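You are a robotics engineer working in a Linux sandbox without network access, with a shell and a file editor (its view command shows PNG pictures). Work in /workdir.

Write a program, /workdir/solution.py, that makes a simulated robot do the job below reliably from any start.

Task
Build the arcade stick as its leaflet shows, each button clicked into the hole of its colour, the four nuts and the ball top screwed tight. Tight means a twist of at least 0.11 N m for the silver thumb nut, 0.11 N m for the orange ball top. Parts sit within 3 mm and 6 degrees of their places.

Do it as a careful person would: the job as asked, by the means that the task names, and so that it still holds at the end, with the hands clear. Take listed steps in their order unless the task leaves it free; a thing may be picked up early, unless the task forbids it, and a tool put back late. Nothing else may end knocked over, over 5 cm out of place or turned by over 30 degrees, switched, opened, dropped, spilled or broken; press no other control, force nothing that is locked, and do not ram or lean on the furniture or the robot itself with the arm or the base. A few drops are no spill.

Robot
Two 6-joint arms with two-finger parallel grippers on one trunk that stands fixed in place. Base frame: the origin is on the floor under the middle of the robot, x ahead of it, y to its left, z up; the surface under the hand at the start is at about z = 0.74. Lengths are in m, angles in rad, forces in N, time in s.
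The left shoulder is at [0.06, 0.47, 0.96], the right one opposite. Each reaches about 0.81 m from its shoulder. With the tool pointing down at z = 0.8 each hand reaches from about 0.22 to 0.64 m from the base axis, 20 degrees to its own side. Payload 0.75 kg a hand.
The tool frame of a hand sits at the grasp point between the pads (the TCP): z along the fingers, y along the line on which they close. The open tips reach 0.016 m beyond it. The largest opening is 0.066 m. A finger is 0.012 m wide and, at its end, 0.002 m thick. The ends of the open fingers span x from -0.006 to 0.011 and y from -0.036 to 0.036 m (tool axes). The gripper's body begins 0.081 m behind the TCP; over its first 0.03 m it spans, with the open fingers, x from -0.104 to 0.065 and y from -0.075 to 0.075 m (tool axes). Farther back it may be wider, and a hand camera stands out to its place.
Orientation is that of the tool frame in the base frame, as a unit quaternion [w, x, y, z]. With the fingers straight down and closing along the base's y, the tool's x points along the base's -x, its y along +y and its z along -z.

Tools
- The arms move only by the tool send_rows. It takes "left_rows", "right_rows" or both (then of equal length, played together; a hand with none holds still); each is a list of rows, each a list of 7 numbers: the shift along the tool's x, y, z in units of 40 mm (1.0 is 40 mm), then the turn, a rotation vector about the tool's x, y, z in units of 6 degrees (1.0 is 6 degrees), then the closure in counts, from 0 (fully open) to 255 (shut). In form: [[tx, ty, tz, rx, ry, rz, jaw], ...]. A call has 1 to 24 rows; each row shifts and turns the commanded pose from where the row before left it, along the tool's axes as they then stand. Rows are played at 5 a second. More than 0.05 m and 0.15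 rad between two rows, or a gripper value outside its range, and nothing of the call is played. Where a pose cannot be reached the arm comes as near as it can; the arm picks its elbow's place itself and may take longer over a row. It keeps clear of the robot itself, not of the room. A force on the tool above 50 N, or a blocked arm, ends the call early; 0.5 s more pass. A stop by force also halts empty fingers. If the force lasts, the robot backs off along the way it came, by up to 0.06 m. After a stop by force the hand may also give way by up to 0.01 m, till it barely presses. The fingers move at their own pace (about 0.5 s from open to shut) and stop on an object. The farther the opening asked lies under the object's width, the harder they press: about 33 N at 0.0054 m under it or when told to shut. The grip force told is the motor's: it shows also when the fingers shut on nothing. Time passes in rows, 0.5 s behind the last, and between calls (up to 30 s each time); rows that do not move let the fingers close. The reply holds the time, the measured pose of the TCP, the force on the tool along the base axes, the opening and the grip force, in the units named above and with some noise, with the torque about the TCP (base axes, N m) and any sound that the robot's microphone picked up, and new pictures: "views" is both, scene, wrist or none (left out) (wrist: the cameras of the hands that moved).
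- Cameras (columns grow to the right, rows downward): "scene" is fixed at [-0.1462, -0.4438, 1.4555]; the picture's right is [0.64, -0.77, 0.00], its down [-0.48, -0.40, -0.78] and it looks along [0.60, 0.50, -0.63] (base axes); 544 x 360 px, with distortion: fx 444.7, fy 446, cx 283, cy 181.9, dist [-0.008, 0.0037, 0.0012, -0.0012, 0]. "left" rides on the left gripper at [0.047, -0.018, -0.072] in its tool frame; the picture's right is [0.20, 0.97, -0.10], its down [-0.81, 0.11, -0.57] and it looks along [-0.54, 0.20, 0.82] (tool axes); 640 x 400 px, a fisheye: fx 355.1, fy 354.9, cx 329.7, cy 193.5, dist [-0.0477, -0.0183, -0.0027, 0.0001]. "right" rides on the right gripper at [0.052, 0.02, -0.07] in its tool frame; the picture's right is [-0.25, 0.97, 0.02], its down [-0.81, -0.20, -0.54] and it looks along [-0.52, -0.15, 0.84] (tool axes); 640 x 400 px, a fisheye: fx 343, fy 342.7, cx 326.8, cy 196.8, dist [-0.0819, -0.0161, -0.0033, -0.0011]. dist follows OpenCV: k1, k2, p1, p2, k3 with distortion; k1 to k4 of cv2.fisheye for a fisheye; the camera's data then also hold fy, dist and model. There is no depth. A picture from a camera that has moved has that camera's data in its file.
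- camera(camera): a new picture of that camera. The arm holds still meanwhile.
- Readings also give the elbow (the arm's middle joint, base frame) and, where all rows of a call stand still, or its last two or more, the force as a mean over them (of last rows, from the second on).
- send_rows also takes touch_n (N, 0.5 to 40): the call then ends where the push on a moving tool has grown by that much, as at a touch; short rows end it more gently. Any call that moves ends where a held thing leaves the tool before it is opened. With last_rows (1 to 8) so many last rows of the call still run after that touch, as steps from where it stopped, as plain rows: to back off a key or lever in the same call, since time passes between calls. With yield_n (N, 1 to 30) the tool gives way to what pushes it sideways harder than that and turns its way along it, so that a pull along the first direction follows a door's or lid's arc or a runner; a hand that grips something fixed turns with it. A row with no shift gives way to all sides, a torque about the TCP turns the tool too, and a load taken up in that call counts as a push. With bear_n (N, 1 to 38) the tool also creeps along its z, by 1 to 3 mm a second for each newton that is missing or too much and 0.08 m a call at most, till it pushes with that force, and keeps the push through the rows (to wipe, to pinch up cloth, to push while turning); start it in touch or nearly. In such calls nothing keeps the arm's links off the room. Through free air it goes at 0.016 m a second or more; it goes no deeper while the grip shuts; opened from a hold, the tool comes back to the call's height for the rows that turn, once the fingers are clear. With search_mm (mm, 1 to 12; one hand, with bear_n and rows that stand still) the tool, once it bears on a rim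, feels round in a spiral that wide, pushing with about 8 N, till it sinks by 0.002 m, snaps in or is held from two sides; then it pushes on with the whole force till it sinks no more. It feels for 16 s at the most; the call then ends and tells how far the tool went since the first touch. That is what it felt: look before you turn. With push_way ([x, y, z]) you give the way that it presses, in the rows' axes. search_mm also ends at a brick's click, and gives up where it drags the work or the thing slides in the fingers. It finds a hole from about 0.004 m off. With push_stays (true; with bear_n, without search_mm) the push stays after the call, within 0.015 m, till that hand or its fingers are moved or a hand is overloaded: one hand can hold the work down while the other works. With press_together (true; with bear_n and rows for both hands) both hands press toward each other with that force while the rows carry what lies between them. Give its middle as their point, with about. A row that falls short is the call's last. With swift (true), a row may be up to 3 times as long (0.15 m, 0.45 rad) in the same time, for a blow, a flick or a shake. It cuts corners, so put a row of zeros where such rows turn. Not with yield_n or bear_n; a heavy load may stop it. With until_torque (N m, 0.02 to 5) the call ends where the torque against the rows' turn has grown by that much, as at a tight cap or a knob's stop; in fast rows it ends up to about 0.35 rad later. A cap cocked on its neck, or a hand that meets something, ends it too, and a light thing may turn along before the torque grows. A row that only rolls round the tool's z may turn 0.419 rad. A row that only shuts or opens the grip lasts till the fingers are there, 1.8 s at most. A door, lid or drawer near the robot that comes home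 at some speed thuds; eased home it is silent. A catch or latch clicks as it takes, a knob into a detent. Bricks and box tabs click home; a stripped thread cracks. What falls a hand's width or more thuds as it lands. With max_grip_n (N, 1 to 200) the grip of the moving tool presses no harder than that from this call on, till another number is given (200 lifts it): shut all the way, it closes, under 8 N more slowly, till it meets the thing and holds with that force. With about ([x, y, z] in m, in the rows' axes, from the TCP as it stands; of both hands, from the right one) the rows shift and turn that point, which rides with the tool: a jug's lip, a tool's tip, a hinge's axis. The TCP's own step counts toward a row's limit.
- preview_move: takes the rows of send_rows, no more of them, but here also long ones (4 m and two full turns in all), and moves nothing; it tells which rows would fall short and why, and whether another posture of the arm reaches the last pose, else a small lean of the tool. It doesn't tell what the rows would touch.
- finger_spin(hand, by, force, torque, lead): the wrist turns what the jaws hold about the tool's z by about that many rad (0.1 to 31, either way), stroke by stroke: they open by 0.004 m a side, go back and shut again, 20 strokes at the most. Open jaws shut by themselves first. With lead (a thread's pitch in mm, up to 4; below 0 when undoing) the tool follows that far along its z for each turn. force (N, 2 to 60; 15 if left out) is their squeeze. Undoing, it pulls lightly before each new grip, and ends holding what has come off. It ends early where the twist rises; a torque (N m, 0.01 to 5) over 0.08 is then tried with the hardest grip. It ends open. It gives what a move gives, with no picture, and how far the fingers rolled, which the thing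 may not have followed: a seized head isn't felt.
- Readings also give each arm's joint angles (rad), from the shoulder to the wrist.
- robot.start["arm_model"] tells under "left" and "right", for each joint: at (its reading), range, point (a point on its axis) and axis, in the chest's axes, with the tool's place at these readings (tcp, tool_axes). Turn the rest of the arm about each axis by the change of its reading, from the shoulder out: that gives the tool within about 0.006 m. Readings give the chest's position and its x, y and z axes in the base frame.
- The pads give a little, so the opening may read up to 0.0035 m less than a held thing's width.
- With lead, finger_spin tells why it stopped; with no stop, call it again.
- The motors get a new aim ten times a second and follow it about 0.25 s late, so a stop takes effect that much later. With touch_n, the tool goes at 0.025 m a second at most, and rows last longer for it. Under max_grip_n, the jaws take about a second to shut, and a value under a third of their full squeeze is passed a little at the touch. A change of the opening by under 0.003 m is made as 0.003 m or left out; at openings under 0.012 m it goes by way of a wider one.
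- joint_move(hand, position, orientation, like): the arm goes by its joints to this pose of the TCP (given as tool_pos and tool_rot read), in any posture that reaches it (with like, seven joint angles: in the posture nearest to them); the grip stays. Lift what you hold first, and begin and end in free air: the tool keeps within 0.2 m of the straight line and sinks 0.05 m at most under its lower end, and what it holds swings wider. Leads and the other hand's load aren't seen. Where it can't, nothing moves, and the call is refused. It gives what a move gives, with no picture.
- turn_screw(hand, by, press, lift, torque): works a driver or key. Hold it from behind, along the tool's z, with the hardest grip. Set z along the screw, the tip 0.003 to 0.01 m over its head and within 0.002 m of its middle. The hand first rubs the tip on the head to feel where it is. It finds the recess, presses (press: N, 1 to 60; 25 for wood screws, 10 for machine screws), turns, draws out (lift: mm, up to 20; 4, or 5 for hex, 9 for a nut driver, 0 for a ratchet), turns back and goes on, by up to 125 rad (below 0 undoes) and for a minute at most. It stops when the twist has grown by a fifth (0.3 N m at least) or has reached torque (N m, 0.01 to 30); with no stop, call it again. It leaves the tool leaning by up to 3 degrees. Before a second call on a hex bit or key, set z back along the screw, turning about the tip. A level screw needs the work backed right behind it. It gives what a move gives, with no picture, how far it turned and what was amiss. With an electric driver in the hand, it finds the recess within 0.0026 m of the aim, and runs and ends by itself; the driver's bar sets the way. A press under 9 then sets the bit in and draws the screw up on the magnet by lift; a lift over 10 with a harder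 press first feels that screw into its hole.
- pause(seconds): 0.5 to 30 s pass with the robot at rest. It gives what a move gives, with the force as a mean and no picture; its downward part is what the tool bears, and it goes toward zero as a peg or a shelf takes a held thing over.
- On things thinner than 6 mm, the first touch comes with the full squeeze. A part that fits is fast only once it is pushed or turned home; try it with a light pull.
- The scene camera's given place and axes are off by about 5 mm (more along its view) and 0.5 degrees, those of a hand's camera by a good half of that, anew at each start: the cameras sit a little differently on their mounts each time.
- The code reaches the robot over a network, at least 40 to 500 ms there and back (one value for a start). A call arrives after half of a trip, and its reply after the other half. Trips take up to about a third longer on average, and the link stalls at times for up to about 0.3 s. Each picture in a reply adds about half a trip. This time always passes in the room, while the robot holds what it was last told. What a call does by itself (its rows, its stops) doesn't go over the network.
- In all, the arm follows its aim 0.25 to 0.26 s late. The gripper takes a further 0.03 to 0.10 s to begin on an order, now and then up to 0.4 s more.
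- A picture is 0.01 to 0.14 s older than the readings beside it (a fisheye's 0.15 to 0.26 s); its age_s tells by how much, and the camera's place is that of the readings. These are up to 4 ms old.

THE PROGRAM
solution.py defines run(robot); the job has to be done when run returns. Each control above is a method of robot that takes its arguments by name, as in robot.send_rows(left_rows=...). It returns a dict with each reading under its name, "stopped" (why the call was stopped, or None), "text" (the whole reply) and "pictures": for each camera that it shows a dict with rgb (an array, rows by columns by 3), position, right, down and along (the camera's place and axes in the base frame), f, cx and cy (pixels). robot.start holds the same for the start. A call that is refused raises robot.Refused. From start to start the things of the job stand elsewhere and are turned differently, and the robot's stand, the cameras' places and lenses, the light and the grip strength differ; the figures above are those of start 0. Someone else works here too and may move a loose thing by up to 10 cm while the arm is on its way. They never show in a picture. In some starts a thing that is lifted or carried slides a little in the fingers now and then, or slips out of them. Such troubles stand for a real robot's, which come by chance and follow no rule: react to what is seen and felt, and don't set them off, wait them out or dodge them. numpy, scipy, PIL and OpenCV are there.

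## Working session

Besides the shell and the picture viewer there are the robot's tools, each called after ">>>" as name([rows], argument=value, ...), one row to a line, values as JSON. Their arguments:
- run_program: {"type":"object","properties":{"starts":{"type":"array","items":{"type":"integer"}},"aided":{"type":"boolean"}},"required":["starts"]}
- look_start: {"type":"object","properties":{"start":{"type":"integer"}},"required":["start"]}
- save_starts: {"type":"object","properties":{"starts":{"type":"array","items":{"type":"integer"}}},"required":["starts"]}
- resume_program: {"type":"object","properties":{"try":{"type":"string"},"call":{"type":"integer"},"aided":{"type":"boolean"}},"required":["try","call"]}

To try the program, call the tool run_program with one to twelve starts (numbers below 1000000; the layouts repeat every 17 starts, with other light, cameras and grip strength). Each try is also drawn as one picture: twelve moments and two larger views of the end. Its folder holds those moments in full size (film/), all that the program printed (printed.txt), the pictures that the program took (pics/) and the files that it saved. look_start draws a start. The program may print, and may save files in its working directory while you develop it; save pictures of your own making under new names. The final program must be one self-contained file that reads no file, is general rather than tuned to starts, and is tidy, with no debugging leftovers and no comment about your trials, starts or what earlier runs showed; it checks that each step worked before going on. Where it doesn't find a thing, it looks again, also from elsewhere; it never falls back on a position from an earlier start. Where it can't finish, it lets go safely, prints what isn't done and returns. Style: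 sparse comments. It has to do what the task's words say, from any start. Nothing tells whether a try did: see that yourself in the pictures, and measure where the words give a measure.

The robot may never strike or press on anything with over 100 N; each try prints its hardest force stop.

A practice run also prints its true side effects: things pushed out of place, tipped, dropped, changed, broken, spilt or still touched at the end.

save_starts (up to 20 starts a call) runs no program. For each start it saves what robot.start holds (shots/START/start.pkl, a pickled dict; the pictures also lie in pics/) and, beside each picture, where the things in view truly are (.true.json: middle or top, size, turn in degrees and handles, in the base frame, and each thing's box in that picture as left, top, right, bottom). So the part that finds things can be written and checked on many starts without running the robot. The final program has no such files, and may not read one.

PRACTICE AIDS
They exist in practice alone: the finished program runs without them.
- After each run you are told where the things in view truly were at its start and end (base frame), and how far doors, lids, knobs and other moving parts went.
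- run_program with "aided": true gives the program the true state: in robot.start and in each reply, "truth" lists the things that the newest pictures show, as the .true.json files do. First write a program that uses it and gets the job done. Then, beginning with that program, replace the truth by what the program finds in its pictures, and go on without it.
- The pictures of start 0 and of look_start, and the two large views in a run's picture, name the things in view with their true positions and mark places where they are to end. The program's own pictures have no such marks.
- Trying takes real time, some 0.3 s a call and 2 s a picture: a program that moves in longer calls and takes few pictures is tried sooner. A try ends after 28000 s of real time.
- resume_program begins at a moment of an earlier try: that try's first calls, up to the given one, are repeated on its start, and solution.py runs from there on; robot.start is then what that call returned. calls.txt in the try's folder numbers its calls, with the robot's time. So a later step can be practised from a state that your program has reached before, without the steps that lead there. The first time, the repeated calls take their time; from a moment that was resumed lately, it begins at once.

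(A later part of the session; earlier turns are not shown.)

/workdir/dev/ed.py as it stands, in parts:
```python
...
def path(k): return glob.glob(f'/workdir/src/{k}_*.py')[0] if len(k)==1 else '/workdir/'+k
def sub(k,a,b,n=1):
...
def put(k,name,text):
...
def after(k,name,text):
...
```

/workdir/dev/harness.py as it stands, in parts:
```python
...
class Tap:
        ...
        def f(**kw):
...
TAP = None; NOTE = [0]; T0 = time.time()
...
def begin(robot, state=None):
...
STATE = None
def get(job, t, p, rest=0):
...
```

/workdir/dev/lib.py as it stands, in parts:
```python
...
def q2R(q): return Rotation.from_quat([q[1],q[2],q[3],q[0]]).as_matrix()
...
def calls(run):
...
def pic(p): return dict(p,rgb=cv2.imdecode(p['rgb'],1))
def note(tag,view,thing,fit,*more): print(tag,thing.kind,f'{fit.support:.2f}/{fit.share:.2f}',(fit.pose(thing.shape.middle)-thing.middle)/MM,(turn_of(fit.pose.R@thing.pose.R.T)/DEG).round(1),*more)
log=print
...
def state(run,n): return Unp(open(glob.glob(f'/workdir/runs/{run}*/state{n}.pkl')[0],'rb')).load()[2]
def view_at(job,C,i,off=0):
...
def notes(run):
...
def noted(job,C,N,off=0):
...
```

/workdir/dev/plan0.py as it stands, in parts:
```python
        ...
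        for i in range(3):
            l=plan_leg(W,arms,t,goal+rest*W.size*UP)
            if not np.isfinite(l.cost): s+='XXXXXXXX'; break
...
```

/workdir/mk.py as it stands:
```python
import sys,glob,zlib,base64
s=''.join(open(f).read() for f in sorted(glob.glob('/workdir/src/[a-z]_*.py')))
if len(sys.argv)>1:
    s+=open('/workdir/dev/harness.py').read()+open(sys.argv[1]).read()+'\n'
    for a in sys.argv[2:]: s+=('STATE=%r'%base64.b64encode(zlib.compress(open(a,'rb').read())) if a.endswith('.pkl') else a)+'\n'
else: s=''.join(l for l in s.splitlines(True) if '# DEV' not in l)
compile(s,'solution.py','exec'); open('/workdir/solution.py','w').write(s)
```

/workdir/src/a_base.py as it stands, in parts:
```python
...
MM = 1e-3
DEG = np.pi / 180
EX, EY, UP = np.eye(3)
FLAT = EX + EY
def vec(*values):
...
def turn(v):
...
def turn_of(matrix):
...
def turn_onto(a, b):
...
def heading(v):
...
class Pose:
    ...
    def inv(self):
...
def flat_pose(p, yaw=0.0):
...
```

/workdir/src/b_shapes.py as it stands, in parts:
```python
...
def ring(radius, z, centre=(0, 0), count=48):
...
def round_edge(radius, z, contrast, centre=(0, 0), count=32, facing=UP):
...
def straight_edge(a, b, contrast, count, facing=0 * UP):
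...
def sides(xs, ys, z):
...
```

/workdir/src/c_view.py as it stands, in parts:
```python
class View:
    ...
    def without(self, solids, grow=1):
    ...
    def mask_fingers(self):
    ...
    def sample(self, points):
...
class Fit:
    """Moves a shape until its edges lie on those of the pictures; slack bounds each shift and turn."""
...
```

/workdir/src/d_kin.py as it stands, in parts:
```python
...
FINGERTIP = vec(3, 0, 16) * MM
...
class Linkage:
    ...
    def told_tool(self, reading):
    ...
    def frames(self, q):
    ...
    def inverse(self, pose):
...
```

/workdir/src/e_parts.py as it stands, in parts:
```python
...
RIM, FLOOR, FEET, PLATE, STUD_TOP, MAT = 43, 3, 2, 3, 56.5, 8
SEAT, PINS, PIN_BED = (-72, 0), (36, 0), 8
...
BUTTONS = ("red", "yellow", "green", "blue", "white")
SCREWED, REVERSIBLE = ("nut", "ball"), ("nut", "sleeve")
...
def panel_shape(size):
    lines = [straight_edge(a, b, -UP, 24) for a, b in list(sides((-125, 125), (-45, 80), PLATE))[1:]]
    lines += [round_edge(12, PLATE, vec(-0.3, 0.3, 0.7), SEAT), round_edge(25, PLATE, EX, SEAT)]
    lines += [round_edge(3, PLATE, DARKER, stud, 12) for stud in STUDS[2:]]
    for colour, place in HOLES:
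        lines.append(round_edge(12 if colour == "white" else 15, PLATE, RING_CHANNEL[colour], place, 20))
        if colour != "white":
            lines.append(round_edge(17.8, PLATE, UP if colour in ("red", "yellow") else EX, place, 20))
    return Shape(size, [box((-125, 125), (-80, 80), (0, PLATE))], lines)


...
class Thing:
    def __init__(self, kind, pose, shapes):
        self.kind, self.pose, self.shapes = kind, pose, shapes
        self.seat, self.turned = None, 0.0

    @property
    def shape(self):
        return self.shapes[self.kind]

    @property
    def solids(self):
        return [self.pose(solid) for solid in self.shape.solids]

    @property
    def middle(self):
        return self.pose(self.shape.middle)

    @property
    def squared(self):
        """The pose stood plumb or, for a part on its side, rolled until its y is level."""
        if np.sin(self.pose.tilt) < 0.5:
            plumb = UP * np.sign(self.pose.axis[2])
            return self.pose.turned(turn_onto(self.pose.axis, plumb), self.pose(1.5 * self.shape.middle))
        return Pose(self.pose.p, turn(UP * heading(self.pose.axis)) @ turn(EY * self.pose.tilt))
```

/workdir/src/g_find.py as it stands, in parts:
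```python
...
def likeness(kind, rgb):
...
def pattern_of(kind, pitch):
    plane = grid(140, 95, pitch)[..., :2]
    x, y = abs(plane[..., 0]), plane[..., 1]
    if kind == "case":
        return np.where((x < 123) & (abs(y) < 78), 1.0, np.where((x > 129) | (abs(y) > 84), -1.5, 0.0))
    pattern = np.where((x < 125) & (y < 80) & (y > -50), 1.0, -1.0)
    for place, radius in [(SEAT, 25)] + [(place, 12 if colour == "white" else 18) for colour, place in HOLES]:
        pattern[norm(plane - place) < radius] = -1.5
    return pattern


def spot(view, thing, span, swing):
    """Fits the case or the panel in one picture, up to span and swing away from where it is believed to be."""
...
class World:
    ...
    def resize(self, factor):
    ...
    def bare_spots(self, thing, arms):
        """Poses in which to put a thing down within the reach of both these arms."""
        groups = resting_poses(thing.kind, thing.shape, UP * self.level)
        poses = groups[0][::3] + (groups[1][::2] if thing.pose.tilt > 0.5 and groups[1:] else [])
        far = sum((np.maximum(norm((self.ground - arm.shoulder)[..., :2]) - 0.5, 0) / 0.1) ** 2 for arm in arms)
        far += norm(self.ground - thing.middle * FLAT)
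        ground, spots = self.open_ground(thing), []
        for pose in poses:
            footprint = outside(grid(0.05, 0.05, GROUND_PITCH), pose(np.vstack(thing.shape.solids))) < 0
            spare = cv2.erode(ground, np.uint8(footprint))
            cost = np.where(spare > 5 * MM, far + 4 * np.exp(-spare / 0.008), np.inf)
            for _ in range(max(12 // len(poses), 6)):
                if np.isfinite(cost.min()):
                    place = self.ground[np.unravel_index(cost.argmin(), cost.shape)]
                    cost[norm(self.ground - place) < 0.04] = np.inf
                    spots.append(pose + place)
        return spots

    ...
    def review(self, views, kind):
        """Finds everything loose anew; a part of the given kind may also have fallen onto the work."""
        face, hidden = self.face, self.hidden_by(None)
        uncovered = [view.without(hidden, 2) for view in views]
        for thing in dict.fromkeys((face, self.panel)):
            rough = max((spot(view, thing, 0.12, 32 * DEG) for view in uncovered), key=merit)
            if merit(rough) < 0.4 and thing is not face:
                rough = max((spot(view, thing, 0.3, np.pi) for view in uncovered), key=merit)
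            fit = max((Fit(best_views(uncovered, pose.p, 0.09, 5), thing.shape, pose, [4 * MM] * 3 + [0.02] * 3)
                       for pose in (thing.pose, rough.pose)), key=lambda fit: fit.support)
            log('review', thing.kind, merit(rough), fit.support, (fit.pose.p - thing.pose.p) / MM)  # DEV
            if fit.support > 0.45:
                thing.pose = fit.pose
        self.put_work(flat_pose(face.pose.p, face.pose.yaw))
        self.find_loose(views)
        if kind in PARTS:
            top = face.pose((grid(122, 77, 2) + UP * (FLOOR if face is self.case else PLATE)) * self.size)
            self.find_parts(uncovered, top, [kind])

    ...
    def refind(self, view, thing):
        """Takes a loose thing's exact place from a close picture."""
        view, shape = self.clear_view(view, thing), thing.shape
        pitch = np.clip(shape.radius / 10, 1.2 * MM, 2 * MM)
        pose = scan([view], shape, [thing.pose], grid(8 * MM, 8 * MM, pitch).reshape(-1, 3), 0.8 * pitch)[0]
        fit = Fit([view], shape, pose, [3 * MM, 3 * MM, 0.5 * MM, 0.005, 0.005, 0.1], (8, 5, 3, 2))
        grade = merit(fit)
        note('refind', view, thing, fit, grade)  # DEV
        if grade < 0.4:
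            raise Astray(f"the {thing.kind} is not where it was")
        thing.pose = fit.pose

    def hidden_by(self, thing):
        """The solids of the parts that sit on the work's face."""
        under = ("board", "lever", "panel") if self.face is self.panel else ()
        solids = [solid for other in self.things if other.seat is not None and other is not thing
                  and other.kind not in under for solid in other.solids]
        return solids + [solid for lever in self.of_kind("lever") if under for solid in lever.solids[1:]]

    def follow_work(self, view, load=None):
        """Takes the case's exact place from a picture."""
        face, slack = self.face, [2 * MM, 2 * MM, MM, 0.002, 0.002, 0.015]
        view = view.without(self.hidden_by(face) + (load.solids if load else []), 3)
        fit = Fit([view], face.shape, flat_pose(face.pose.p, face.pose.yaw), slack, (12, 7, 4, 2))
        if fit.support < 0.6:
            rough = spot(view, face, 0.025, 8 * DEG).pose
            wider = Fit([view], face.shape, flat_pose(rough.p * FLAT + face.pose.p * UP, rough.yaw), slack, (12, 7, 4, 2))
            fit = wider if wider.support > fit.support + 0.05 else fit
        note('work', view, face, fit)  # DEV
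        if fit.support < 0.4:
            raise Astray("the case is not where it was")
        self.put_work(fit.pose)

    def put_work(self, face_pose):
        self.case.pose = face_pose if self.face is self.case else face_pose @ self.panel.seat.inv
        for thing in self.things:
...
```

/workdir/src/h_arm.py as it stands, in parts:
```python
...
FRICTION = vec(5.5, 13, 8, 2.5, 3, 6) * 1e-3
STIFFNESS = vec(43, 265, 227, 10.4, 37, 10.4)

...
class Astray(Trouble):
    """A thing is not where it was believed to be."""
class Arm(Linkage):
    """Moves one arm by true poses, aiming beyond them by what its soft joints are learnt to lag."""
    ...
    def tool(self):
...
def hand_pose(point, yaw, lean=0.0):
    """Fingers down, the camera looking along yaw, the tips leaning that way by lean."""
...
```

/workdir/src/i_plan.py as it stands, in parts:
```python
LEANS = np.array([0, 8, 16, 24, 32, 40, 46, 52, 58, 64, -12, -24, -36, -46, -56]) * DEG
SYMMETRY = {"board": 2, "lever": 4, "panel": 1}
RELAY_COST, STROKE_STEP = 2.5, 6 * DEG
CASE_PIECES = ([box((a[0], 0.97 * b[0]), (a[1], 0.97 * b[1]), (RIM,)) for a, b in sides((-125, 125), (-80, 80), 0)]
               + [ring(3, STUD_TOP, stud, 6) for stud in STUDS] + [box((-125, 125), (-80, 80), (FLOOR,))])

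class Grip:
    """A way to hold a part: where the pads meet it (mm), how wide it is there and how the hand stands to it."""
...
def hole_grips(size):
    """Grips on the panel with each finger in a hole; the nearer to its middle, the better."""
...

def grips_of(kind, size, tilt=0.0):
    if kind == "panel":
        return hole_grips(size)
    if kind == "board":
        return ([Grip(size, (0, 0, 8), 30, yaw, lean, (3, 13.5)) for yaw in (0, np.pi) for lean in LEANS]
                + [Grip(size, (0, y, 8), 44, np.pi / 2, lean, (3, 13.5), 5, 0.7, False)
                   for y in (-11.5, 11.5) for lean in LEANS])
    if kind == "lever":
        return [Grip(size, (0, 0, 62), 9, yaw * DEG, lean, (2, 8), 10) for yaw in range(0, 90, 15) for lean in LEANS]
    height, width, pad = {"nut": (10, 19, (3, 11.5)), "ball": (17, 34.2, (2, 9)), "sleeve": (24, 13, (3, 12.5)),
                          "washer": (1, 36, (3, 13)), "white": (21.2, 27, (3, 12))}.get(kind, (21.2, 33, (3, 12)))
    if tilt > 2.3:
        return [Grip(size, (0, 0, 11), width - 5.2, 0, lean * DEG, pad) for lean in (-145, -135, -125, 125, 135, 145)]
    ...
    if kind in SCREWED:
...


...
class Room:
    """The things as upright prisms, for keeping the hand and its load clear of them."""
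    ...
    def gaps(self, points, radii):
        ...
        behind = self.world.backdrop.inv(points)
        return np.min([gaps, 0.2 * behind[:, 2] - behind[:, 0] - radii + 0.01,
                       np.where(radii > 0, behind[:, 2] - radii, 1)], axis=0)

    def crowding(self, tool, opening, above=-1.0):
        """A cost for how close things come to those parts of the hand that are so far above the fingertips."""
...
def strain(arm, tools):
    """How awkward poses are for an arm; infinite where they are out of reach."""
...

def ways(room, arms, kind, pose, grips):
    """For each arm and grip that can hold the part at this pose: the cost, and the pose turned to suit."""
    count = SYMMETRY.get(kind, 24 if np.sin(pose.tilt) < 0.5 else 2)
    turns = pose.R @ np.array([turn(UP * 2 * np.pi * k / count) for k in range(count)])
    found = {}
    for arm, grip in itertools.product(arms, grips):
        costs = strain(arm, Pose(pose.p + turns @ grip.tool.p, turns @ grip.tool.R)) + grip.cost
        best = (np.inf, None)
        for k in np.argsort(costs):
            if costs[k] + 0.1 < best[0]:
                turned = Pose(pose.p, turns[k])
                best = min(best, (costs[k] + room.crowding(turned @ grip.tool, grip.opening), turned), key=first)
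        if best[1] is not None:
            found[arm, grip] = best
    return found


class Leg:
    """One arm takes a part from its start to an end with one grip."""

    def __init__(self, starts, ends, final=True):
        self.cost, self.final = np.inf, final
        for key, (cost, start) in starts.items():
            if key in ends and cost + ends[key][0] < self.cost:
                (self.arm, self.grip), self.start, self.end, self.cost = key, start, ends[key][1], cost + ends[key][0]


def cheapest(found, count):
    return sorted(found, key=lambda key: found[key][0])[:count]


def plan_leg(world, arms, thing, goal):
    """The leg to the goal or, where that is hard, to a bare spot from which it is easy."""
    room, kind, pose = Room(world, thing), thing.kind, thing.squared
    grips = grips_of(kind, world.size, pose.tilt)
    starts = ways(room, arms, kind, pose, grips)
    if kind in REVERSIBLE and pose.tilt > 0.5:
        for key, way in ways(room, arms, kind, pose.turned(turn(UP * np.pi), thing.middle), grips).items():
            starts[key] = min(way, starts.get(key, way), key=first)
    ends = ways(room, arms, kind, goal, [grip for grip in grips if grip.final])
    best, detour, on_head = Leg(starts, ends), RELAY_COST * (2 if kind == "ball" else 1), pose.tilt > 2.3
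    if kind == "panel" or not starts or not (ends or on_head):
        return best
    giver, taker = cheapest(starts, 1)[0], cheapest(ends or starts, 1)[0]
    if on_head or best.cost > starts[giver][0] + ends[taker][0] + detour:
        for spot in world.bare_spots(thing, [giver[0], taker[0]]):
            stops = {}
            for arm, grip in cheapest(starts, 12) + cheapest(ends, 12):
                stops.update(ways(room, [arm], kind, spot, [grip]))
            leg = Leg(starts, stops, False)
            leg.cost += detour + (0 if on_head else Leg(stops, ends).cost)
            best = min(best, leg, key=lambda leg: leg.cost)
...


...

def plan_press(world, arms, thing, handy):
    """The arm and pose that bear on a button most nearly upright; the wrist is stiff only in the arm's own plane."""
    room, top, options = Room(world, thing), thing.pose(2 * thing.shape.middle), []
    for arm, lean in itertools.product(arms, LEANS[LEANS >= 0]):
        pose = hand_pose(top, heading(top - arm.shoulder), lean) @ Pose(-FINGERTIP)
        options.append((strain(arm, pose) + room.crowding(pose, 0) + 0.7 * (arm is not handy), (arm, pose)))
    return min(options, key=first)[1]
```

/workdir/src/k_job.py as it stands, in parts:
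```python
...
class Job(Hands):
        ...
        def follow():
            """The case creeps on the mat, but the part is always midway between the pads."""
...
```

View /workdir/v/a.png

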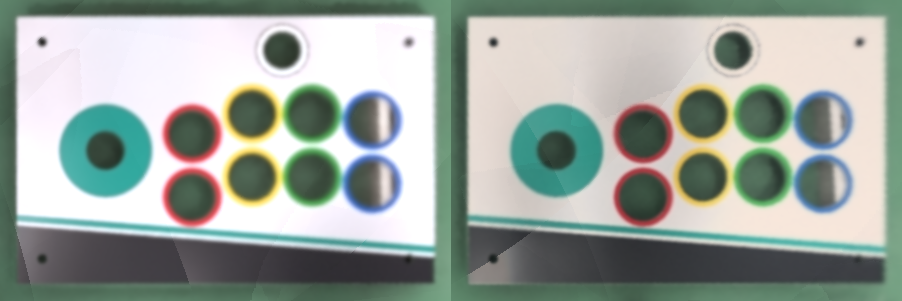

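```bash
cd /workdir/dev && export OMP_NUM_THREADS=1 && python3 - <<'E'
from ed import *
sub('e','''    lines = [straight_edge(a, b, -UP, 24) for a, b in list(sides((-125, 125), (-45, 80), PLATE))[1:]]
    lines += [round_edge(12, PLATE, vec(-0.3, 0.3, 0.7), SEAT), round_edge(25, PLATE, EX, SEAT)]
''','''    lines = [straight_edge(a, b, -UP, 24) for a, b in list(sides((-125, 125), (-38, 80), PLATE))[1:]]
    lines += [straight_edge((125, y - 9.6, PLATE), (-125, y + 9.6, PLATE), EX, 24) for y in (-47.85, -54.45)]
    lines += [round_edge(12, PLATE, vec(-0.3, 0.3, 0.7), SEAT), round_edge(28.1, PLATE, EX, SEAT, 48)]
''')
sub('g','[(SEAT, 25)]','[(SEAT, 28)]')
put('g','hidden_by','''
    def hidden_by(self, thing):
        """What stands out from the work's face, of the seated parts other than this thing."""
        return [np.maximum(solid, (-1, -1, self.deck)) for other in self.things for solid in other.solids
                if other.seat is not None and other not in (thing, self.face) and solid[:, 2].max() > self.deck]
''')
after('g','face','''
    @property
    def deck(self):
        return self.face.pose.p[2] + (FLOOR if self.face is self.case else PLATE) * self.size
''')
put('g','follow_work','''
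    def follow_work(self, view, load=None):
        """Takes the case's exact place from a picture."""
        face, slack = self.face, [2 * MM, 2 * MM, 0.7 * MM, 0.002, 0.002, 0.015]
        height = UP * (self.level + (FEET if face is self.case else FEET + RIM) * self.size)
        view = view.without(self.hidden_by(face), 0).without(load.solids if load else [], 3)
        fit = Fit([view], face.shape, flat_pose(face.pose.p * FLAT + height, face.pose.yaw), slack, (12, 7, 4, 2))
        if fit.support < 0.7:
            rough = spot(view, face, 0.025, 8 * DEG).pose
            wider = Fit([view], face.shape, flat_pose(rough.p * FLAT + height, rough.yaw), slack, (12, 7, 4, 2))
            fit = wider if wider.support > fit.support + 0.05 else fit
        note('work', view, face, fit)  # DEV
        if fit.support < 0.45:
            raise Astray("the case is not where it was")
        self.put_work(fit.pose)
''')
E
cat > work.py <<'E'
from lib import *
for run in sys.argv[1:]:
    run=run.replace('_','_start'); C=calls(run); N=notes(run); sts=sorted(int(f.split('state')[1][:-4]) for f in glob.glob(f'/workdir/runs/{run}*/state*.pkl'))
    for k,n in N.items():
        if n[2]!='work' or n[3]!='panel' or k>112: continue
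        job=state(run,max(s for s in sts if s<n[1])); W=job.world; W.resize(1)
        v,kind,p0,p1=noted(job,C,n); v.mask_fingers(); W.put_work(p0)
        load=Thing(N[k-1][3],Pose(*N[k-1][5]),W.shapes) if N[k-1][2]=='hold' else None
        import lib; lib.note=lambda tag,view,thing,fit:print(k,view.arm.side[0],load and load.kind,f'{fit.support:.2f}/{fit.share:.2f}',fit.pose.p/MM,round(fit.pose.yaw/DEG,2),'old',p1.p/MM,round(p1.yaw/DEG,2),fit.doubt[:3]/MM)
        W.follow_work(v,load)
E
python3 work.py 034_121 034_119
```

```text
24 l nut 0.91/0.41 [462.81 174.31 783.72] -88.74 old [462.81 174.3  783.73] -88.72 [0.06 0.06 0.1 ]
25 l None 0.88/0.28 [460.6  170.93 783.62] -90.49 old [460.65 170.93 783.64] -90.52 [0.17 0.09 0.2 ]
30 l nut 0.86/0.54 [460.64 171.07 783.54] -90.52 old [460.64 171.1  783.55] -90.52 [0.05 0.08 0.12]
31 l None 0.87/0.88 [460.58 170.93 783.32] -90.51 old [460.59 170.93 783.27] -90.5 [0.08 0.11 0.13]
36 l nut 0.95/0.55 [460.54 170.85 783.44] -90.46 old [460.5  170.84 783.5 ] -90.48 [0.12 0.05 0.15]
37 l None 0.95/0.49 [459.53 171.34 783.51] -90.94 old [459.47 171.35 783.6 ] -90.95 [0.14 0.05 0.19]
42 l nut 0.93/0.34 [459.74 171.43 783.6 ] -90.87 old [459.7  171.43 783.65] -90.85 [0.09 0.06 0.12]
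43 l None 0.85/0.87 [459.9  171.15 783.27] -90.93 old [459.89 171.2  783.29] -90.93 [0.05 0.08 0.1 ]
48 l red 0.90/0.54 [459.51 171.67 783.16] -90.94 old [459.5  171.7  783.21] -90.95 [0.04 0.05 0.09]
54 l red 0.90/0.54 [459.85 171.46 783.57] -90.87 old [459.82 171.51 783.66] -90.9 [0.04 0.05 0.08]
58 l yellow 0.91/0.40 [459.66 171.76 782.9 ] -90.89 old [459.65 171.78 782.96] -90.89 [0.05 0.06 0.14]
62 l yellow 0.86/0.50 [459.72 171.47 783.52] -90.87 old [459.69 171.53 783.6 ] -90.9 [0.05 0.05 0.08]
66 l green 0.92/0.34 [459.83 171.5  783.19] -90.93 old [459.83 171.52 783.23] -90.93 [0.07 0.05 0.14]
72 l green 0.81/0.32 [459.7  171.3  783.28] -90.88 old [459.67 171.36 783.44] -90.92 [0.06 0.05 0.11]
77 l blue 0.88/0.20 [460.07 171.44 783.33] -91.07 old [460.04 171.51 783.38] -91.06 [0.1  0.08 0.11]
81 r blue 0.87/0.26 [458.89 171.16 784.13] -90.81 old [459.22 171.26 784.01] -90.92 [0.08 0.09 0.11]
87 l white 0.89/0.15 [459.41 171.27 783.29] -90.88 old [459.3  171.29 783.43] -90.91 [0.06 0.09 0.14]
91 l sleeve 0.79/0.29 [459.4  171.4  783.46] -91.02 old [459.07 171.55 783.85] -91.06 [0.07 0.07 0.21]
92 l None 0.84/0.30 [459.82 171.5  783.65] -90.98 old [459.79 171.58 783.72] -90.98 [0.06 0.05 0.15]
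97 l washer 0.67/0.32 [459.56 171.52 783.58] -90.91 old [459.51 171.6  783.75] -90.94 [0.05 0.05 0.14]
98 l None 0.70/0.30 [459.81 171.21 783.63] -90.89 old [456.83 170.27 787.39] -90.87 [0.06 0.05 0.16]
103 l ball 0.72/0.26 [459.64 171.27 782.99] -91.02 old [457.57 168.71 788.37] -91.03 [0.08 0.16 0.17]
107 l ball 0.83/0.26 [459.63 171.26 783.57] -90.91 old [456.34 171.31 783.76] -90.89 [0.06 0.06 0.19]
109 l ball 0.82/0.32 [459.59 171.27 783.64] -90.87 old [456.19 171.34 783.81] -90.88 [0.06 0.06 0.15]
111 l ball 0.84/0.31 [459.63 171.18 783.55] -90.88 old [456.26 171.21 783.76] -90.88 [0.06 0.06 0.15]
23 r nut 0.90/0.73 [517.57  79.17 795.07] -93.57 old [517.58  79.15 795.1 ] -93.57 [0.07 0.15 0.11]
24 r None 0.86/0.38 [516.96  77.76 795.08] -93.91 old [516.97  77.77 795.07] -93.91 [0.1  0.09 0.11]
29 l nut 0.86/0.45 [517.54  77.99 795.24] -93.89 old [517.54  78.02 795.24] -93.89 [0.05 0.09 0.12]
30 l None 0.83/0.31 [517.81  78.   795.4 ] -93.96 old [517.78  78.04 795.43] -93.95 [0.08 0.11 0.13]
35 l nut 0.93/0.68 [517.61  77.88 794.77] -93.97 old [517.47  77.87 794.9 ] -94.01 [0.13 0.05 0.14]
37 l nut 0.92/0.68 [517.52  77.87 794.71] -93.99 old [517.4   77.87 794.8 ] -94.02 [0.13 0.05 0.14]
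39 l nut 0.93/0.69 [517.49  77.86 794.66] -93.99 old [517.36  77.86 794.77] -94.02 [0.13 0.05 0.14]
40 r None 0.91/0.76 [517.42  78.09 794.9 ] -93.93 old [517.4   78.04 794.95] -93.94 [0.07 0.15 0.11]
45 l nut 0.87/0.54 [517.55  78.2  794.68] -94.09 old [517.47  78.25 794.7 ] -94.04 [0.1  0.13 0.15]
46 l None 0.90/0.36 [517.21  78.04 794.96] -93.91 old [517.2   78.12 795.03] -93.87 [0.13 0.05 0.16]
53 l red 0.87/0.61 [517.33  78.46 793.64] -93.91 old [517.33  78.51 793.68] -93.93 [0.04 0.04 0.07]
59 l red 0.90/0.49 [517.39  77.96 795.03] -93.93 old [517.31  78.02 795.13] -93.98 [0.05 0.05 0.08]
67 l yellow 0.88/0.53 [517.5   78.41 795.18] -93.96 old [517.47  78.44 795.21] -93.95 [0.05 0.05 0.07]
71 l green 0.87/0.34 [517.49  78.42 794.81] -94.0 old [517.54  78.4  794.81] -94.05 [0.07 0.07 0.11]
75 r green 0.91/0.47 [516.5   77.95 794.99] -93.97 old [516.51  77.95 795.  ] -93.99 [0.06 0.04 0.08]
79 r blue 0.85/0.46 [516.07  77.88 795.12] -93.92 old [516.12  77.88 795.11] -93.94 [0.05 0.07 0.09]
83 r blue 0.91/0.30 [516.23  77.55 794.97] -93.98 old [516.42  77.59 794.88] -94.08 [0.07 0.08 0.1 ]
```

```bash
cd /workdir/dev && export OMP_NUM_THREADS=1 && cat >> lib.py <<'E'
def aims(C):
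    "per call: side, aim, q, wrench"
    A={s:Arm(type('R',(),dict(start=dict(C[0][2],pictures={k:pic(p) for k,p in C[0][2]['pictures'].items()}))),s) for s in('left','right')}; P={}; out={}
    for i,(n,kw,r) in enumerate(C):
        if n=='joint_move': s=kw['hand']; P[s]=Pose(kw['position'],q2R(kw['orientation']))
        elif n=='send_rows':
            s='left' if 'left_rows' in kw else 'right'
            for row in kw[s+'_rows']: P[s]=P[s]@Pose(np.array(row[:3])*.04,turn(np.array(row[3:6])*6*DEG))
        else: continue
        if 'refused' in r: continue
        a=A[s]; out[i]=(a,a.inverse(P[s]),a.inverse(a.told_tool(r)),np.r_[r[s+'_force'],r[s+'_moment']])
    return out
E
cat > /tmp/p.py <<'E'
import sys; sys.path.insert(0,'/workdir/dev')
from lib import *
X=[];Y=[]
for run in('034_start119','034_start121'):
    C=calls(run); D=aims(C)
    idx=[int(l.split('@')[0]) for l in open(f'/workdir/runs/{run}/log.txt') if 'pressed' in l]
    for i in idx:
        a,aim,q,w=D[i]; tool,fr=a.frames(q)
        tau=-(np.cross(tool.p-fr[:,0],w[:3])*fr[:,1]).sum(1)-fr[:,1]@w[3:]
        X.append(aim-q);Y.append(tau)
        if run[-1]=='9' and i>640: print(i,a.side[0],(aim-q)*1e3,tau,w,q[3:5])
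X=np.array(X);Y=np.array(Y)
for j in range(6):
    c=np.polyfit(X[:,j],Y[:,j],1); print(j,c,np.std(Y[:,j]-np.polyval(c,X[:,j])),np.std(X[:,j]))
E
python3 /tmp/p.py
```

```text
642 l [ 0.04 12.11  3.52 -1.24 10.62  1.97] [-0.48  7.65  5.29 -0.11  1.67  0.06] [ 5.   -3.4  11.    0.07  0.1   0.06] [0.01 1.04]
643 l [-0.64 39.23 22.17 -1.89 27.14 -2.6 ] [-1.09 12.5   8.37 -0.27  2.64  0.07] [ 6.7  -3.6  17.9  -0.13 -0.12  0.07] [0.01 1.05]
644 l [-4.92 51.33 34.03  0.13 39.02 -5.61] [-0.78 14.96  8.57 -0.31  1.86 -0.03] [ 1.1   0.7  22.9  -0.26 -0.41 -0.01] [0.01 1.05]
645 l [-5.03 77.03 57.08  0.69 47.39 -5.72] [-0.2  23.8  16.62 -0.17  5.69 -0.03] [ 14.   -11.5   33.2   -0.17  -0.28  -0.02] [0.01 1.05]
674 l [-3.47 10.64  4.68  4.76  6.75 -8.25] [-0.31  6.9   2.95 -0.13 -0.02 -0.02] [-3.5   3.9  11.8   0.09  0.    0.01] [-0.    0.86]
675 l [-6.31 43.23 23.2   1.41 36.85 -3.33] [-0.18 12.95  8.45 -0.15  2.8  -0.1 ] [ 3.6  -2.8  18.3  -0.27 -0.36 -0.09] [0.   0.86]
676 l [-6.79 69.03 31.43  2.67 53.43 -2.99] [-0.59 15.67  8.81 -0.18  2.17  0.01] [-1.    2.1  23.7  -0.38 -0.49  0.04] [0.   0.86]
677 l [-6.37 81.32 58.17  2.52 62.61 -7.92] [-0.74 20.69 14.3  -0.2   5.17 -0.02] [ 9.4  -7.2  28.3  -0.48 -0.52 -0.02] [0.   0.87]
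699 r [-3.44  2.83 24.07  3.52 -1.77  0.42] [-0.07  5.97  1.89  0.15 -0.64  0.13] [-6.1  -7.   10.7   0.02 -0.17  0.09] [-0.01  0.91]
700 r [-2.87 20.74 12.59  3.23 37.34 -6.06] [ 0.85 10.47  8.49  0.17  3.8  -0.  ] [10.3   9.7  12.7   0.18 -0.06  0.03] [-0.01  0.9 ]
701 r [-2.28 55.34 53.76  0.89 42.18 -5.29] [ 0.31 18.32 13.92  0.08  5.81 -0.02] [13.7  14.9  23.2   0.16 -0.11 -0.01] [-0.01  0.92]
725 r [-1.64  5.68  8.57  2.07 15.11 -3.73] [-0.13  8.24  5.87  0.03  2.05  0.02] [ 4.7   4.9  11.4  -0.14  0.08  0.  ] [-0.01  0.87]
726 r [-5.12 31.22 42.14  0.94 29.11 -2.43] [-0.34 11.92  6.71 -0.09  1.67  0.01] [-1.6  -0.9  17.8   0.38 -0.33  0.03] [-0.01  0.88]
727 r [-1.66 40.87 61.08  2.09 43.27 -3.76] [-0.44 16.44 12.71  0.01  5.36  0.02] [12.   12.8  20.8   0.25 -0.38 -0.02] [-0.01  0.89]
728 r [-5.38 51.66 62.26 -0.98 32.18 -6.74] [ 0.12 20.51 15.82  0.01  6.33 -0.06] [16.3  15.9  26.7   0.08 -0.04 -0.05] [-0.01  0.92]
747 r [-3.96  0.11 30.19 -4.11  0.65 -5.41] [-0.33  8.62  5.28 -0.13  1.2  -0.09] [ 1.7   2.8  13.2  -0.14  0.13 -0.09] [-0.    1.06]
748 r [-1.69  3.48 35.91 -1.66 23.43 -3.88] [-0.4   9.37  8.39 -0.04  4.1  -0.03] [11.1  13.   10.8   0.1  -0.19 -0.05] [-0.01  1.05]
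749 r [-4.67 50.54 58.58 -2.87 26.41 -0.26] [-0.2  18.75 12.26 -0.05  3.55 -0.05] [ 6.9   8.   27.4  -0.04  0.03 -0.05] [-0.    1.06]
0 [24.42 -0.04] 0.3511109863899247 0.0034625925280930437
1 [179.48   5.27] 2.6076745498154916 0.021773785799287737
2 [173.42   3.32] 1.9467461834420015 0.018602246622138698
3 [ 2.27 -0.04] 0.11998415750891407 0.00257808465563552
4 [75.61  0.57] 1.1760028511762364 0.022056165636208692
5 [ 1.08 -0.  ] 0.053949520852992185 0.005075786913308398
```

```bash
cd /workdir && cat > dev/x7.py <<'E'
def run(robot):
    job=begin(robot,STATE); a=job.arms[0]
    def pv(tag,*poses):
        cur=a.told_tool(TAP.start); rows=[]
        for p in poses:
            s=cur.inv@p; rows.append([*map(float,s.p/.04),*map(float,turn_of(s.R)/(6*DEG)),255]); cur=p
        try: t=robot.preview_move(left_rows=rows)['text']
        except robot.Refused as e: t=str(e)
        log(tag,t[:200].replace('\n','|'))
    for y in(0.0,0.2):
        for x in(.10,.14,.16,.18,.2,.22): pv(('down',x,y),hand_pose((x,y,.95),-1),hand_pose((x,y,.8),-1))
    for z in(.76,.8,.84,.88,.95):
        for yaw,lean in((0,0),(np.pi,-45),(0,45),(-1.57,0)):
            pv(('in',z,yaw,lean),hand_pose((.4,.1,.9),-yaw/2 if yaw>0 else yaw),hand_pose((.4,.1,z),yaw,lean*DEG),hand_pose((.1,.1,z),yaw,lean*DEG))
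E
python3 mk.py dev/x7.py
```

```text
(no output)
```

>>> run_program(starts=[119], aided=true)

```text
start 119: the program ran to its end; ended at 4 s after 32 calls; force stops 0; side effects: none; picture: runs/035_start119/film.png
truly, at the start (base frame, m): encoder board middle [0.571, -0.243, 0.762], turned 83.0 degrees; lever unit middle [0.647, -0.029, 0.789], turned -78.0 degrees; control panel middle [0.512, 0.344, 0.763], turned -5.0 degrees; shaft sleeve middle [0.394, 0.003, 0.764], turned 1.0 degrees; dust washer middle [0.368, 0.063, 0.757], turned -110.0 degrees; silver thumb nut middle [0.356, 0.27, 0.755], turned 30.0 degrees; silver thumb nut middle [0.312, -0.096, 0.755], turned -94.0 degrees; silver thumb nut middle [0.414, 0.096, 0.755], turned 57.0 degrees; silver thumb nut middle [0.396, 0.18, 0.755], turned -134.0 degrees; red arcade button middle [0.509, -0.362, 0.754], turned -25.0 degrees; red arcade button middle [0.43, -0.105, 0.762], turned -9.0 degrees; yellow arcade button middle [0.338, 0.166, 0.762], turned 128.0 degrees; yellow arcade button middle [0.41, -0.347, 0.754], turned 73.0 degrees; green arcade button middle [0.404, -0.063, 0.762], turned 76.0 degrees; green arcade button middle [0.307, -0.198, 0.762], turned -104.0 degrees; blue arcade button middle [0.45, -0.168, 0.762], turned 100.0 degrees
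truly, at the end (base frame, m): encoder board middle [0.571, -0.243, 0.762], turned 83.0 degrees; lever unit middle [0.647, -0.029, 0.789], turned -78.0 degrees; control panel middle [0.512, 0.344, 0.763], turned -5.0 degrees; shaft sleeve middle [0.394, 0.003, 0.764], turned 1.0 degrees; dust washer middle [0.368, 0.063, 0.757], turned -110.0 degrees; silver thumb nut middle [0.356, 0.27, 0.755], turned 30.0 degrees; silver thumb nut middle [0.312, -0.096, 0.755], turned -94.0 degrees; silver thumb nut middle [0.414, 0.096, 0.755], turned 57.0 degrees; silver thumb nut middle [0.396, 0.18, 0.755], turned -134.0 degrees; red arcade button middle [0.509, -0.362, 0.754], turned -25.0 degrees; red arcade button middle [0.43, -0.105, 0.762], turned -9.0 degrees; yellow arcade button middle [0.338, 0.166, 0.762], turned 128.0 degrees; yellow arcade button middle [0.41, -0.347, 0.754], turned 73.0 degrees; green arcade button middle [0.404, -0.063, 0.762], turned 76.0 degrees; green arcade button middle [0.307, -0.198, 0.762], turned -104.0 degrees; blue arcade button middle [0.45, -0.168, 0.762], turned 100.0 degrees
```

```bash
cd /workdir && cut -c1-190 runs/035*/log.txt
```

```text
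0@0 ('down', 0.1, 0.0) left hand would fall short: row 2 (row 2: the arm would meet the robot's body; short by 0.046 m and 0.0 rad; no clear posture reaches the last pose from here)
0@0 ('down', 0.14, 0.0) left hand would fall short: row 2 (row 2: the arm would meet the robot's body; short by 0.046 m and 0.0 rad; no clear posture reaches the last pose from here)
0@0 ('down', 0.16, 0.0) left hand would fall short: row 2 (row 2: the arm would meet the robot's body; short by 0.044 m and 0.0 rad; no clear posture reaches the last pose from here)
0@0 ('down', 0.18, 0.0) left hand would fall short: row 2 (row 2: the arm would meet the robot's body; short by 0.045 m and 0.0 rad; no clear posture reaches the last pose from here)
0@0 ('down', 0.2, 0.0) left hand would fall short: row 2 (row 2: the arm would meet the robot's body; short by 0.045 m and 0.0 rad; no clear posture reaches the last pose from here)
0@0 ('down', 0.22, 0.0) left hand would fall short: row 2 (row 2: the arm would meet the robot's body; short by 0.015 m and 0.0 rad; no clear posture reaches the last pose from here; it does
0@0 ('down', 0.1, 0.2) left hand would fall short: row 2 (row 2: the arm would meet the robot's body; short by 0.051 m and 0.0 rad; no clear posture reaches the last pose from here)
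0@0 ('down', 0.14, 0.2) left hand would fall short: row 2 (row 2: the arm would meet the robot's body; short by 0.049 m and 0.0 rad; no clear posture reaches the last pose from here)
0@0 ('down', 0.16, 0.2) left hand would fall short: row 2 (row 2: the arm would meet the robot's body; short by 0.049 m and 0.0 rad; no clear posture reaches the last pose from here)
0@0 ('down', 0.18, 0.2) left hand would fall short: row 2 (row 2: the arm would meet the robot's body; short by 0.049 m and 0.0 rad; no clear posture reaches the last pose from here)
0@0 ('down', 0.2, 0.2) left hand would fall short: row 2 (row 2: the arm would meet the robot's body; short by 0.048 m and 0.0 rad; no clear posture reaches the last pose from here)
0@0 ('down', 0.22, 0.2) left hand would fall short: row 2 (row 2: the arm would meet the robot's body; short by 0.02 m and 0.0 rad; no clear posture reaches the last pose from here; it does 
0@0 ('in', 0.76, 0, 0) left hand would fall short: row 3 (row 3: the arm would meet the robot's body; short by 0.111 m and 0.0 rad; no clear posture reaches the last pose from here)
0@0 ('in', 0.76, 3.141592653589793, -45) left hand would fall short: row 3 (row 3: the arm would meet the robot's body; short by 0.237 m and 0.0 rad; no clear posture reaches the last pose f
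0@0 ('in', 0.76, 0, 45) left hand would fall short: row 3 (row 3: the arm would meet the robot's body; short by 0.189 m and 0.0 rad; no clear posture reaches the last pose from here)
0@0 ('in', 0.76, -1.57, 0) left hand would fall short: row 3 (row 3: the arm would meet the robot's body; short by 0.138 m and 0.0 rad; no clear posture reaches the last pose from here)
0@0 ('in', 0.8, 0, 0) left hand would fall short: row 3 (row 3: the arm would meet the robot's body; short by 0.093 m and 0.0 rad; no clear posture reaches the last pose from here)
0@0 ('in', 0.8, 3.141592653589793, -45) left hand would fall short: row 3 (row 3: the arm would meet the robot's body; short by 0.238 m and 0.0 rad; no clear posture reaches the last pose fr
0@0 ('in', 0.8, 0, 45) left hand would fall short: row 3 (row 3: the arm would meet the robot's body; short by 0.178 m and 0.0 rad; no clear posture reaches the last pose from here)
0@0 ('in', 0.8, -1.57, 0) left hand would fall short: row 3 (row 3: the arm would meet the robot's body; short by 0.129 m and 0.0 rad; no clear posture reaches the last pose from here)
0@0 ('in', 0.84, 0, 0) left hand would fall short: row 3 (row 3: the arm would meet the robot's body; short by 0.084 m and 0.0 rad; no clear posture reaches the last pose from here)
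0@0 ('in', 0.84, 3.141592653589793, -45) left hand would fall short: row 3 (row 3: the arm would meet the robot's body; short by 0.067 m and 0.0 rad; no clear posture reaches the last pose f
0@0 ('in', 0.84, 0, 45) left hand would fall short: row 3 (row 3: the arm would meet the robot's body; short by 0.078 m and 0.0 rad; no clear posture reaches the last pose from here)
0@0 ('in', 0.84, -1.57, 0) left hand would fall short: row 3 (row 3: the arm would meet the robot's body; short by 0.112 m and 0.0 rad; no clear posture reaches the last pose from here)
0@0 ('in', 0.88, 0, 0) every row is in reach
0@0 ('in', 0.88, 3.141592653589793, -45) every row is in reach
0@0 ('in', 0.88, 0, 45) every row is in reach
0@0 ('in', 0.88, -1.57, 0) every row is in reach
0@0 ('in', 0.95, 0, 0) every row is in reach
0@0 ('in', 0.95, 3.141592653589793, -45) every row is in reach
0@0 ('in', 0.95, 0, 45) every row is in reach
0@0 ('in', 0.95, -1.57, 0) every row is in reach
```

```bash
cd /workdir/dev && export OMP_NUM_THREADS=1 && cat > /tmp/p.py <<'E'
import sys; sys.path.insert(0,'/workdir/dev')
from lib import *
run='034_start121'; C=calls(run); job=state(run,45); out=[]
for i,(n,kw,r) in enumerate(C[:632]):
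    if n!='camera': continue
    v=view_at(job,C,i); s=''
    for p in(vec(438.9,-33,765),vec(518,-37,765)):
        rgb,fr=v.sample((ring(5,0,count=8)+p)[None]*MM); s+='.' if fr.mean()<.9 else str(int(likeness('blue',rgb).mean()>.4))
    if s!='..': out.append(f'{i}:{s}')
print(' '.join(out))
E
python3 /tmp/p.py
```

```text
6:.0 10:10 12:10 16:1. 18:10 20:10 22:10 30:.0 32:1. 34:.0 40:10 42:.0 44:10 48:.0 64:1. 72:1. 74:10 82:10 108:1. 130:0. 147:10 240:.0 242:10 247:1. 311:1. 322:1. 384:10 455:10 457:1. 465:1. 489:.0 542:00 550:01 552:0. 591:0. 599:0. 629:0.
```

```bash
cd /workdir/dev && export OMP_NUM_THREADS=1 && python3 - <<'E'
from ed import *
sub('h','STIFFNESS = vec(43, 265, 227, 10.4, 37, 10.4)','STIFFNESS = vec(43, 265, 227, 10.4, 60, 10.4)')
# planner
put('i','grips_of','''
def grips_of(kind, size, toppled=False):
    if kind == "panel":
        return hole_grips(size)
    if kind == "board":
        return ([Grip(size, (0, 0, 8), 30, yaw, lean, (3, 13.5)) for yaw in (0, np.pi) for lean in LEANS]
                + [Grip(size, (0, y, 8), 44, np.pi / 2, lean, (3, 13.5), 5, 0.7, False)
                   for y in (-11.5, 11.5) for lean in LEANS])
    if kind == "lever":
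        return [Grip(size, (0, 0, 62), 9, yaw * DEG, lean, (2, 8), 10) for yaw in range(0, 90, 15) for lean in LEANS]
    height, width, pad = {"nut": (10, 19, (3, 11.5)), "ball": (17, 34.2, (2, 9)), "sleeve": (24, 13, (3, 12.5)),
                          "washer": (1, 36, (3, 13)), "white": (21.2, 27, (3, 12))}.get(kind, (21.2, 33, (3, 12)))
    grips = [Grip(size, (0, 0, height), width, 0, lean, pad) for lean in LEANS]
    if kind in SCREWED:
        grips[0] = Grip(size, (0, 0, height), width, 0, 0, (0, pad[1]))
    if toppled:
        grips += [Grip(size, (0, 0, height), width, 0, lean * DEG, pad, final=False) for lean in (-88, -70, 76, 88)]
    if toppled and kind in BUTTONS:
        grips += [Grip(size, (0, 0, 10), width - 5.2, 0, lean * DEG, pad, final=False) for lean in range(108, 253, 9)]
    return grips
''')
sub('i','''        return np.min([gaps, 0.2 * behind[:, 2] - behind[:, 0] - radii + 0.01,
''','''        return np.min([gaps, 0.2 * behind[:, 2] - behind[:, 0] - radii + 0.01, (points - PLATFORM).max(1) - radii,
''')
sub('i','RELAY_COST, STROKE_STEP = 2.5, 6 * DEG\n','RELAY_COST, STROKE_STEP = 2.5, 6 * DEG\nPLATFORM = vec(0.205, 1, 0.838)\n')
put('i','plan_leg','''
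def plan_leg(world, arms, thing, goal):
    """The first leg of the cheapest way to the goal, which may lead over bare spots of the mat."""
    room, kind, detour = Room(world, thing), thing.kind, RELAY_COST * (2 if thing.kind == "ball" else 1)
    grips = grips_of(kind, world.size, thing.toppled)
    starts = ways(room, arms, kind, thing.squared, grips)
    ends = ways(room, arms, kind, goal, [grip for grip in grips if grip.final])
    best = Leg(starts, ends)
    if not starts or not ends:
        return best
    giver, taker = (min(found, key=lambda key: found[key][0]) for found in (starts, ends))
    if best.cost <= starts[giver][0] + ends[taker][0] + detour:
        return best
    stops = [ways(room, arms, kind, spot, grips) for spot in world.bare_spots(thing, [giver[0], taker[0]])]
    onward = np.array([detour + Leg(stop, ends).cost for stop in stops])
    between = np.array([[detour + Leg(stop, other).cost for other in stops] for stop in stops])
    for _ in range(min(len(stops), 2)):
        onward = np.minimum(onward, (between + onward).min(1))
    return min([best] + [Leg(starts, stop, rest) for stop, rest in zip(stops, onward)], key=lambda leg: leg.cost)
''')
put('i','cheapest','')
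put('i','Leg','''
class Leg:
    """One arm takes a part from a start to an end with one grip; onward is the cost of the legs that follow."""

    def __init__(self, starts, ends, onward=0.0):
        self.cost, self.final = np.inf, not onward
        for key, (cost, start) in starts.items():
            if key in ends and cost + ends[key][0] + onward < self.cost:
                (self.arm, self.grip), self.start, self.end = key, start, ends[key][1]
                self.cost = cost + ends[key][0] + onward
''')
put('i','ways','''
def ways(room, arms, kind, pose, grips):
    """For each arm and grip that can hold the part at this pose: the cost, and the pose turned to suit."""
    lying, middle = np.sin(pose.tilt) > 0.5, room.world.shapes[kind].middle
    count = SYMMETRY.get(kind, 2 if lying else 24)
    turns = pose.R @ np.array([turn(EY * flip) @ turn(UP * 2 * np.pi * k / count) for k in range(count)
                               for flip in ((0, np.pi) if lying and kind in REVERSIBLE else (0,))])
    places, found = pose(middle) - turns @ middle, {}
    for arm, grip in itertools.product(arms, grips):
        costs = strain(arm, Pose(places + turns @ grip.tool.p, turns @ grip.tool.R)) + grip.cost
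        best = (np.inf, None)
        for k in np.argsort(costs):
            if costs[k] + 0.1 < best[0]:
                turned = Pose(places[k], turns[k])
                best = min(best, (costs[k] + room.crowding(turned @ grip.tool, grip.opening), turned), key=first)
        if best[1] is not None:
            found[arm, grip] = best
    return found
''')
put('i','plan_press','''
def plan_press(world, arms, thing, handy):
    """The arm and pose that bear on a button most nearly upright; the wrist is stiff only in the arm's own plane."""
    room, top, options = Room(world, thing), thing.pose(2 * thing.shape.middle), []
    for arm, lean in itertools.product(arms, LEANS[LEANS >= 0]):
        pose = hand_pose(top, heading(top - arm.shoulder), lean) @ Pose(-FINGERTIP - EX * 5 * MM * np.sign(lean))
        options.append((strain(arm, pose) + room.crowding(pose, 0) + 0.7 * (arm is not handy), (arm, pose)))
    return min(options, key=first)[1]
''')
put('e','squared','''
    @property
    def toppled(self):
        return self.pose.tilt > 0.5

    @property
    def squared(self):
        """The pose stood plumb or, for a part on its side, rolled until its y is level."""
        if np.sin(self.pose.tilt) < 0.5:
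            plumb, pivot = (-UP, 0.7) if self.toppled else (UP, 1.5)
            return self.pose.turned(turn_onto(self.pose.axis, plumb), self.pose(pivot * self.shape.middle))
        return Pose(self.pose.p, turn(UP * heading(self.pose.axis)) @ turn(EY * self.pose.tilt))
''')
sub('g','poses = groups[0][::3] + (groups[1][::2] if thing.pose.tilt > 0.5 and groups[1:] else [])','poses = groups[0][::3] + [pose for group in groups[1:] for pose in group[::2] if thing.toppled]')
sub('g','''        fit = Fit([view], shape, pose, [3 * MM, 3 * MM, 0.5 * MM, 0.005, 0.005, 0.1], (8, 5, 3, 2))
''','''        rocking = 0.1 if thing.toppled else 0.005
        fit = Fit([view], shape, pose, [3 * MM, 3 * MM, 0.5 * MM, rocking, rocking, 0.1], (8, 5, 3, 2))
''')
E
python3 - <<'E'
import sys; sys.path.insert(0,'/workdir/dev')
from lib import *
p=hand_pose((0,0,0),0,24*DEG); print(p.R, p(vec(7.9,0,16)),p(vec(-2,0,16)))
E
python3 plan0.py 102 104 106 108 111 115 118
```

```text
[[-0.91  0.    0.41]
 [ 0.    1.    0.  ]
 [-0.41  0.   -0.91]] [ -0.71   0.   -17.83] [  8.33   0.   -13.8 ]
0 boa:r-36(4) lev:r46(8)l0(0) pan:l8(1) nut:l40(5)[r40 1.5] 5
2 boa:r8(5)l16(1) lev:r24(4)l0(0) pan:l0(1) 5
4 boa:r32(3) lev:r8(3)l0(0) pan:l0(1) nut:l24(3)[r32 1.8] 4
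6 boa:r-24(3) lev:r24(4)l8(0) pan:l16(2) nut:r40(4)[r32 1.8] nut:l16(1)[l24 2.0] gre_r40(5) 4
9 boa:r0(11)l40(8) lev:r16(4)l8(1) pan:l16(2) nut:l40(5)[r40 1.2] nut:l24(2)[l32 1.8] gre:r40(5) whi_r52(7) 6
13 boa:r24(2) lev:r40(4) pan:l32(6) nut:l32(3)[l40 0.7] bal:r46(5)[l32 1.8] 2
16 boa:r32(7)l16(1) lev:l52(8) pan:l0(1) nut:l32(3)[l40 1.4] 4
```

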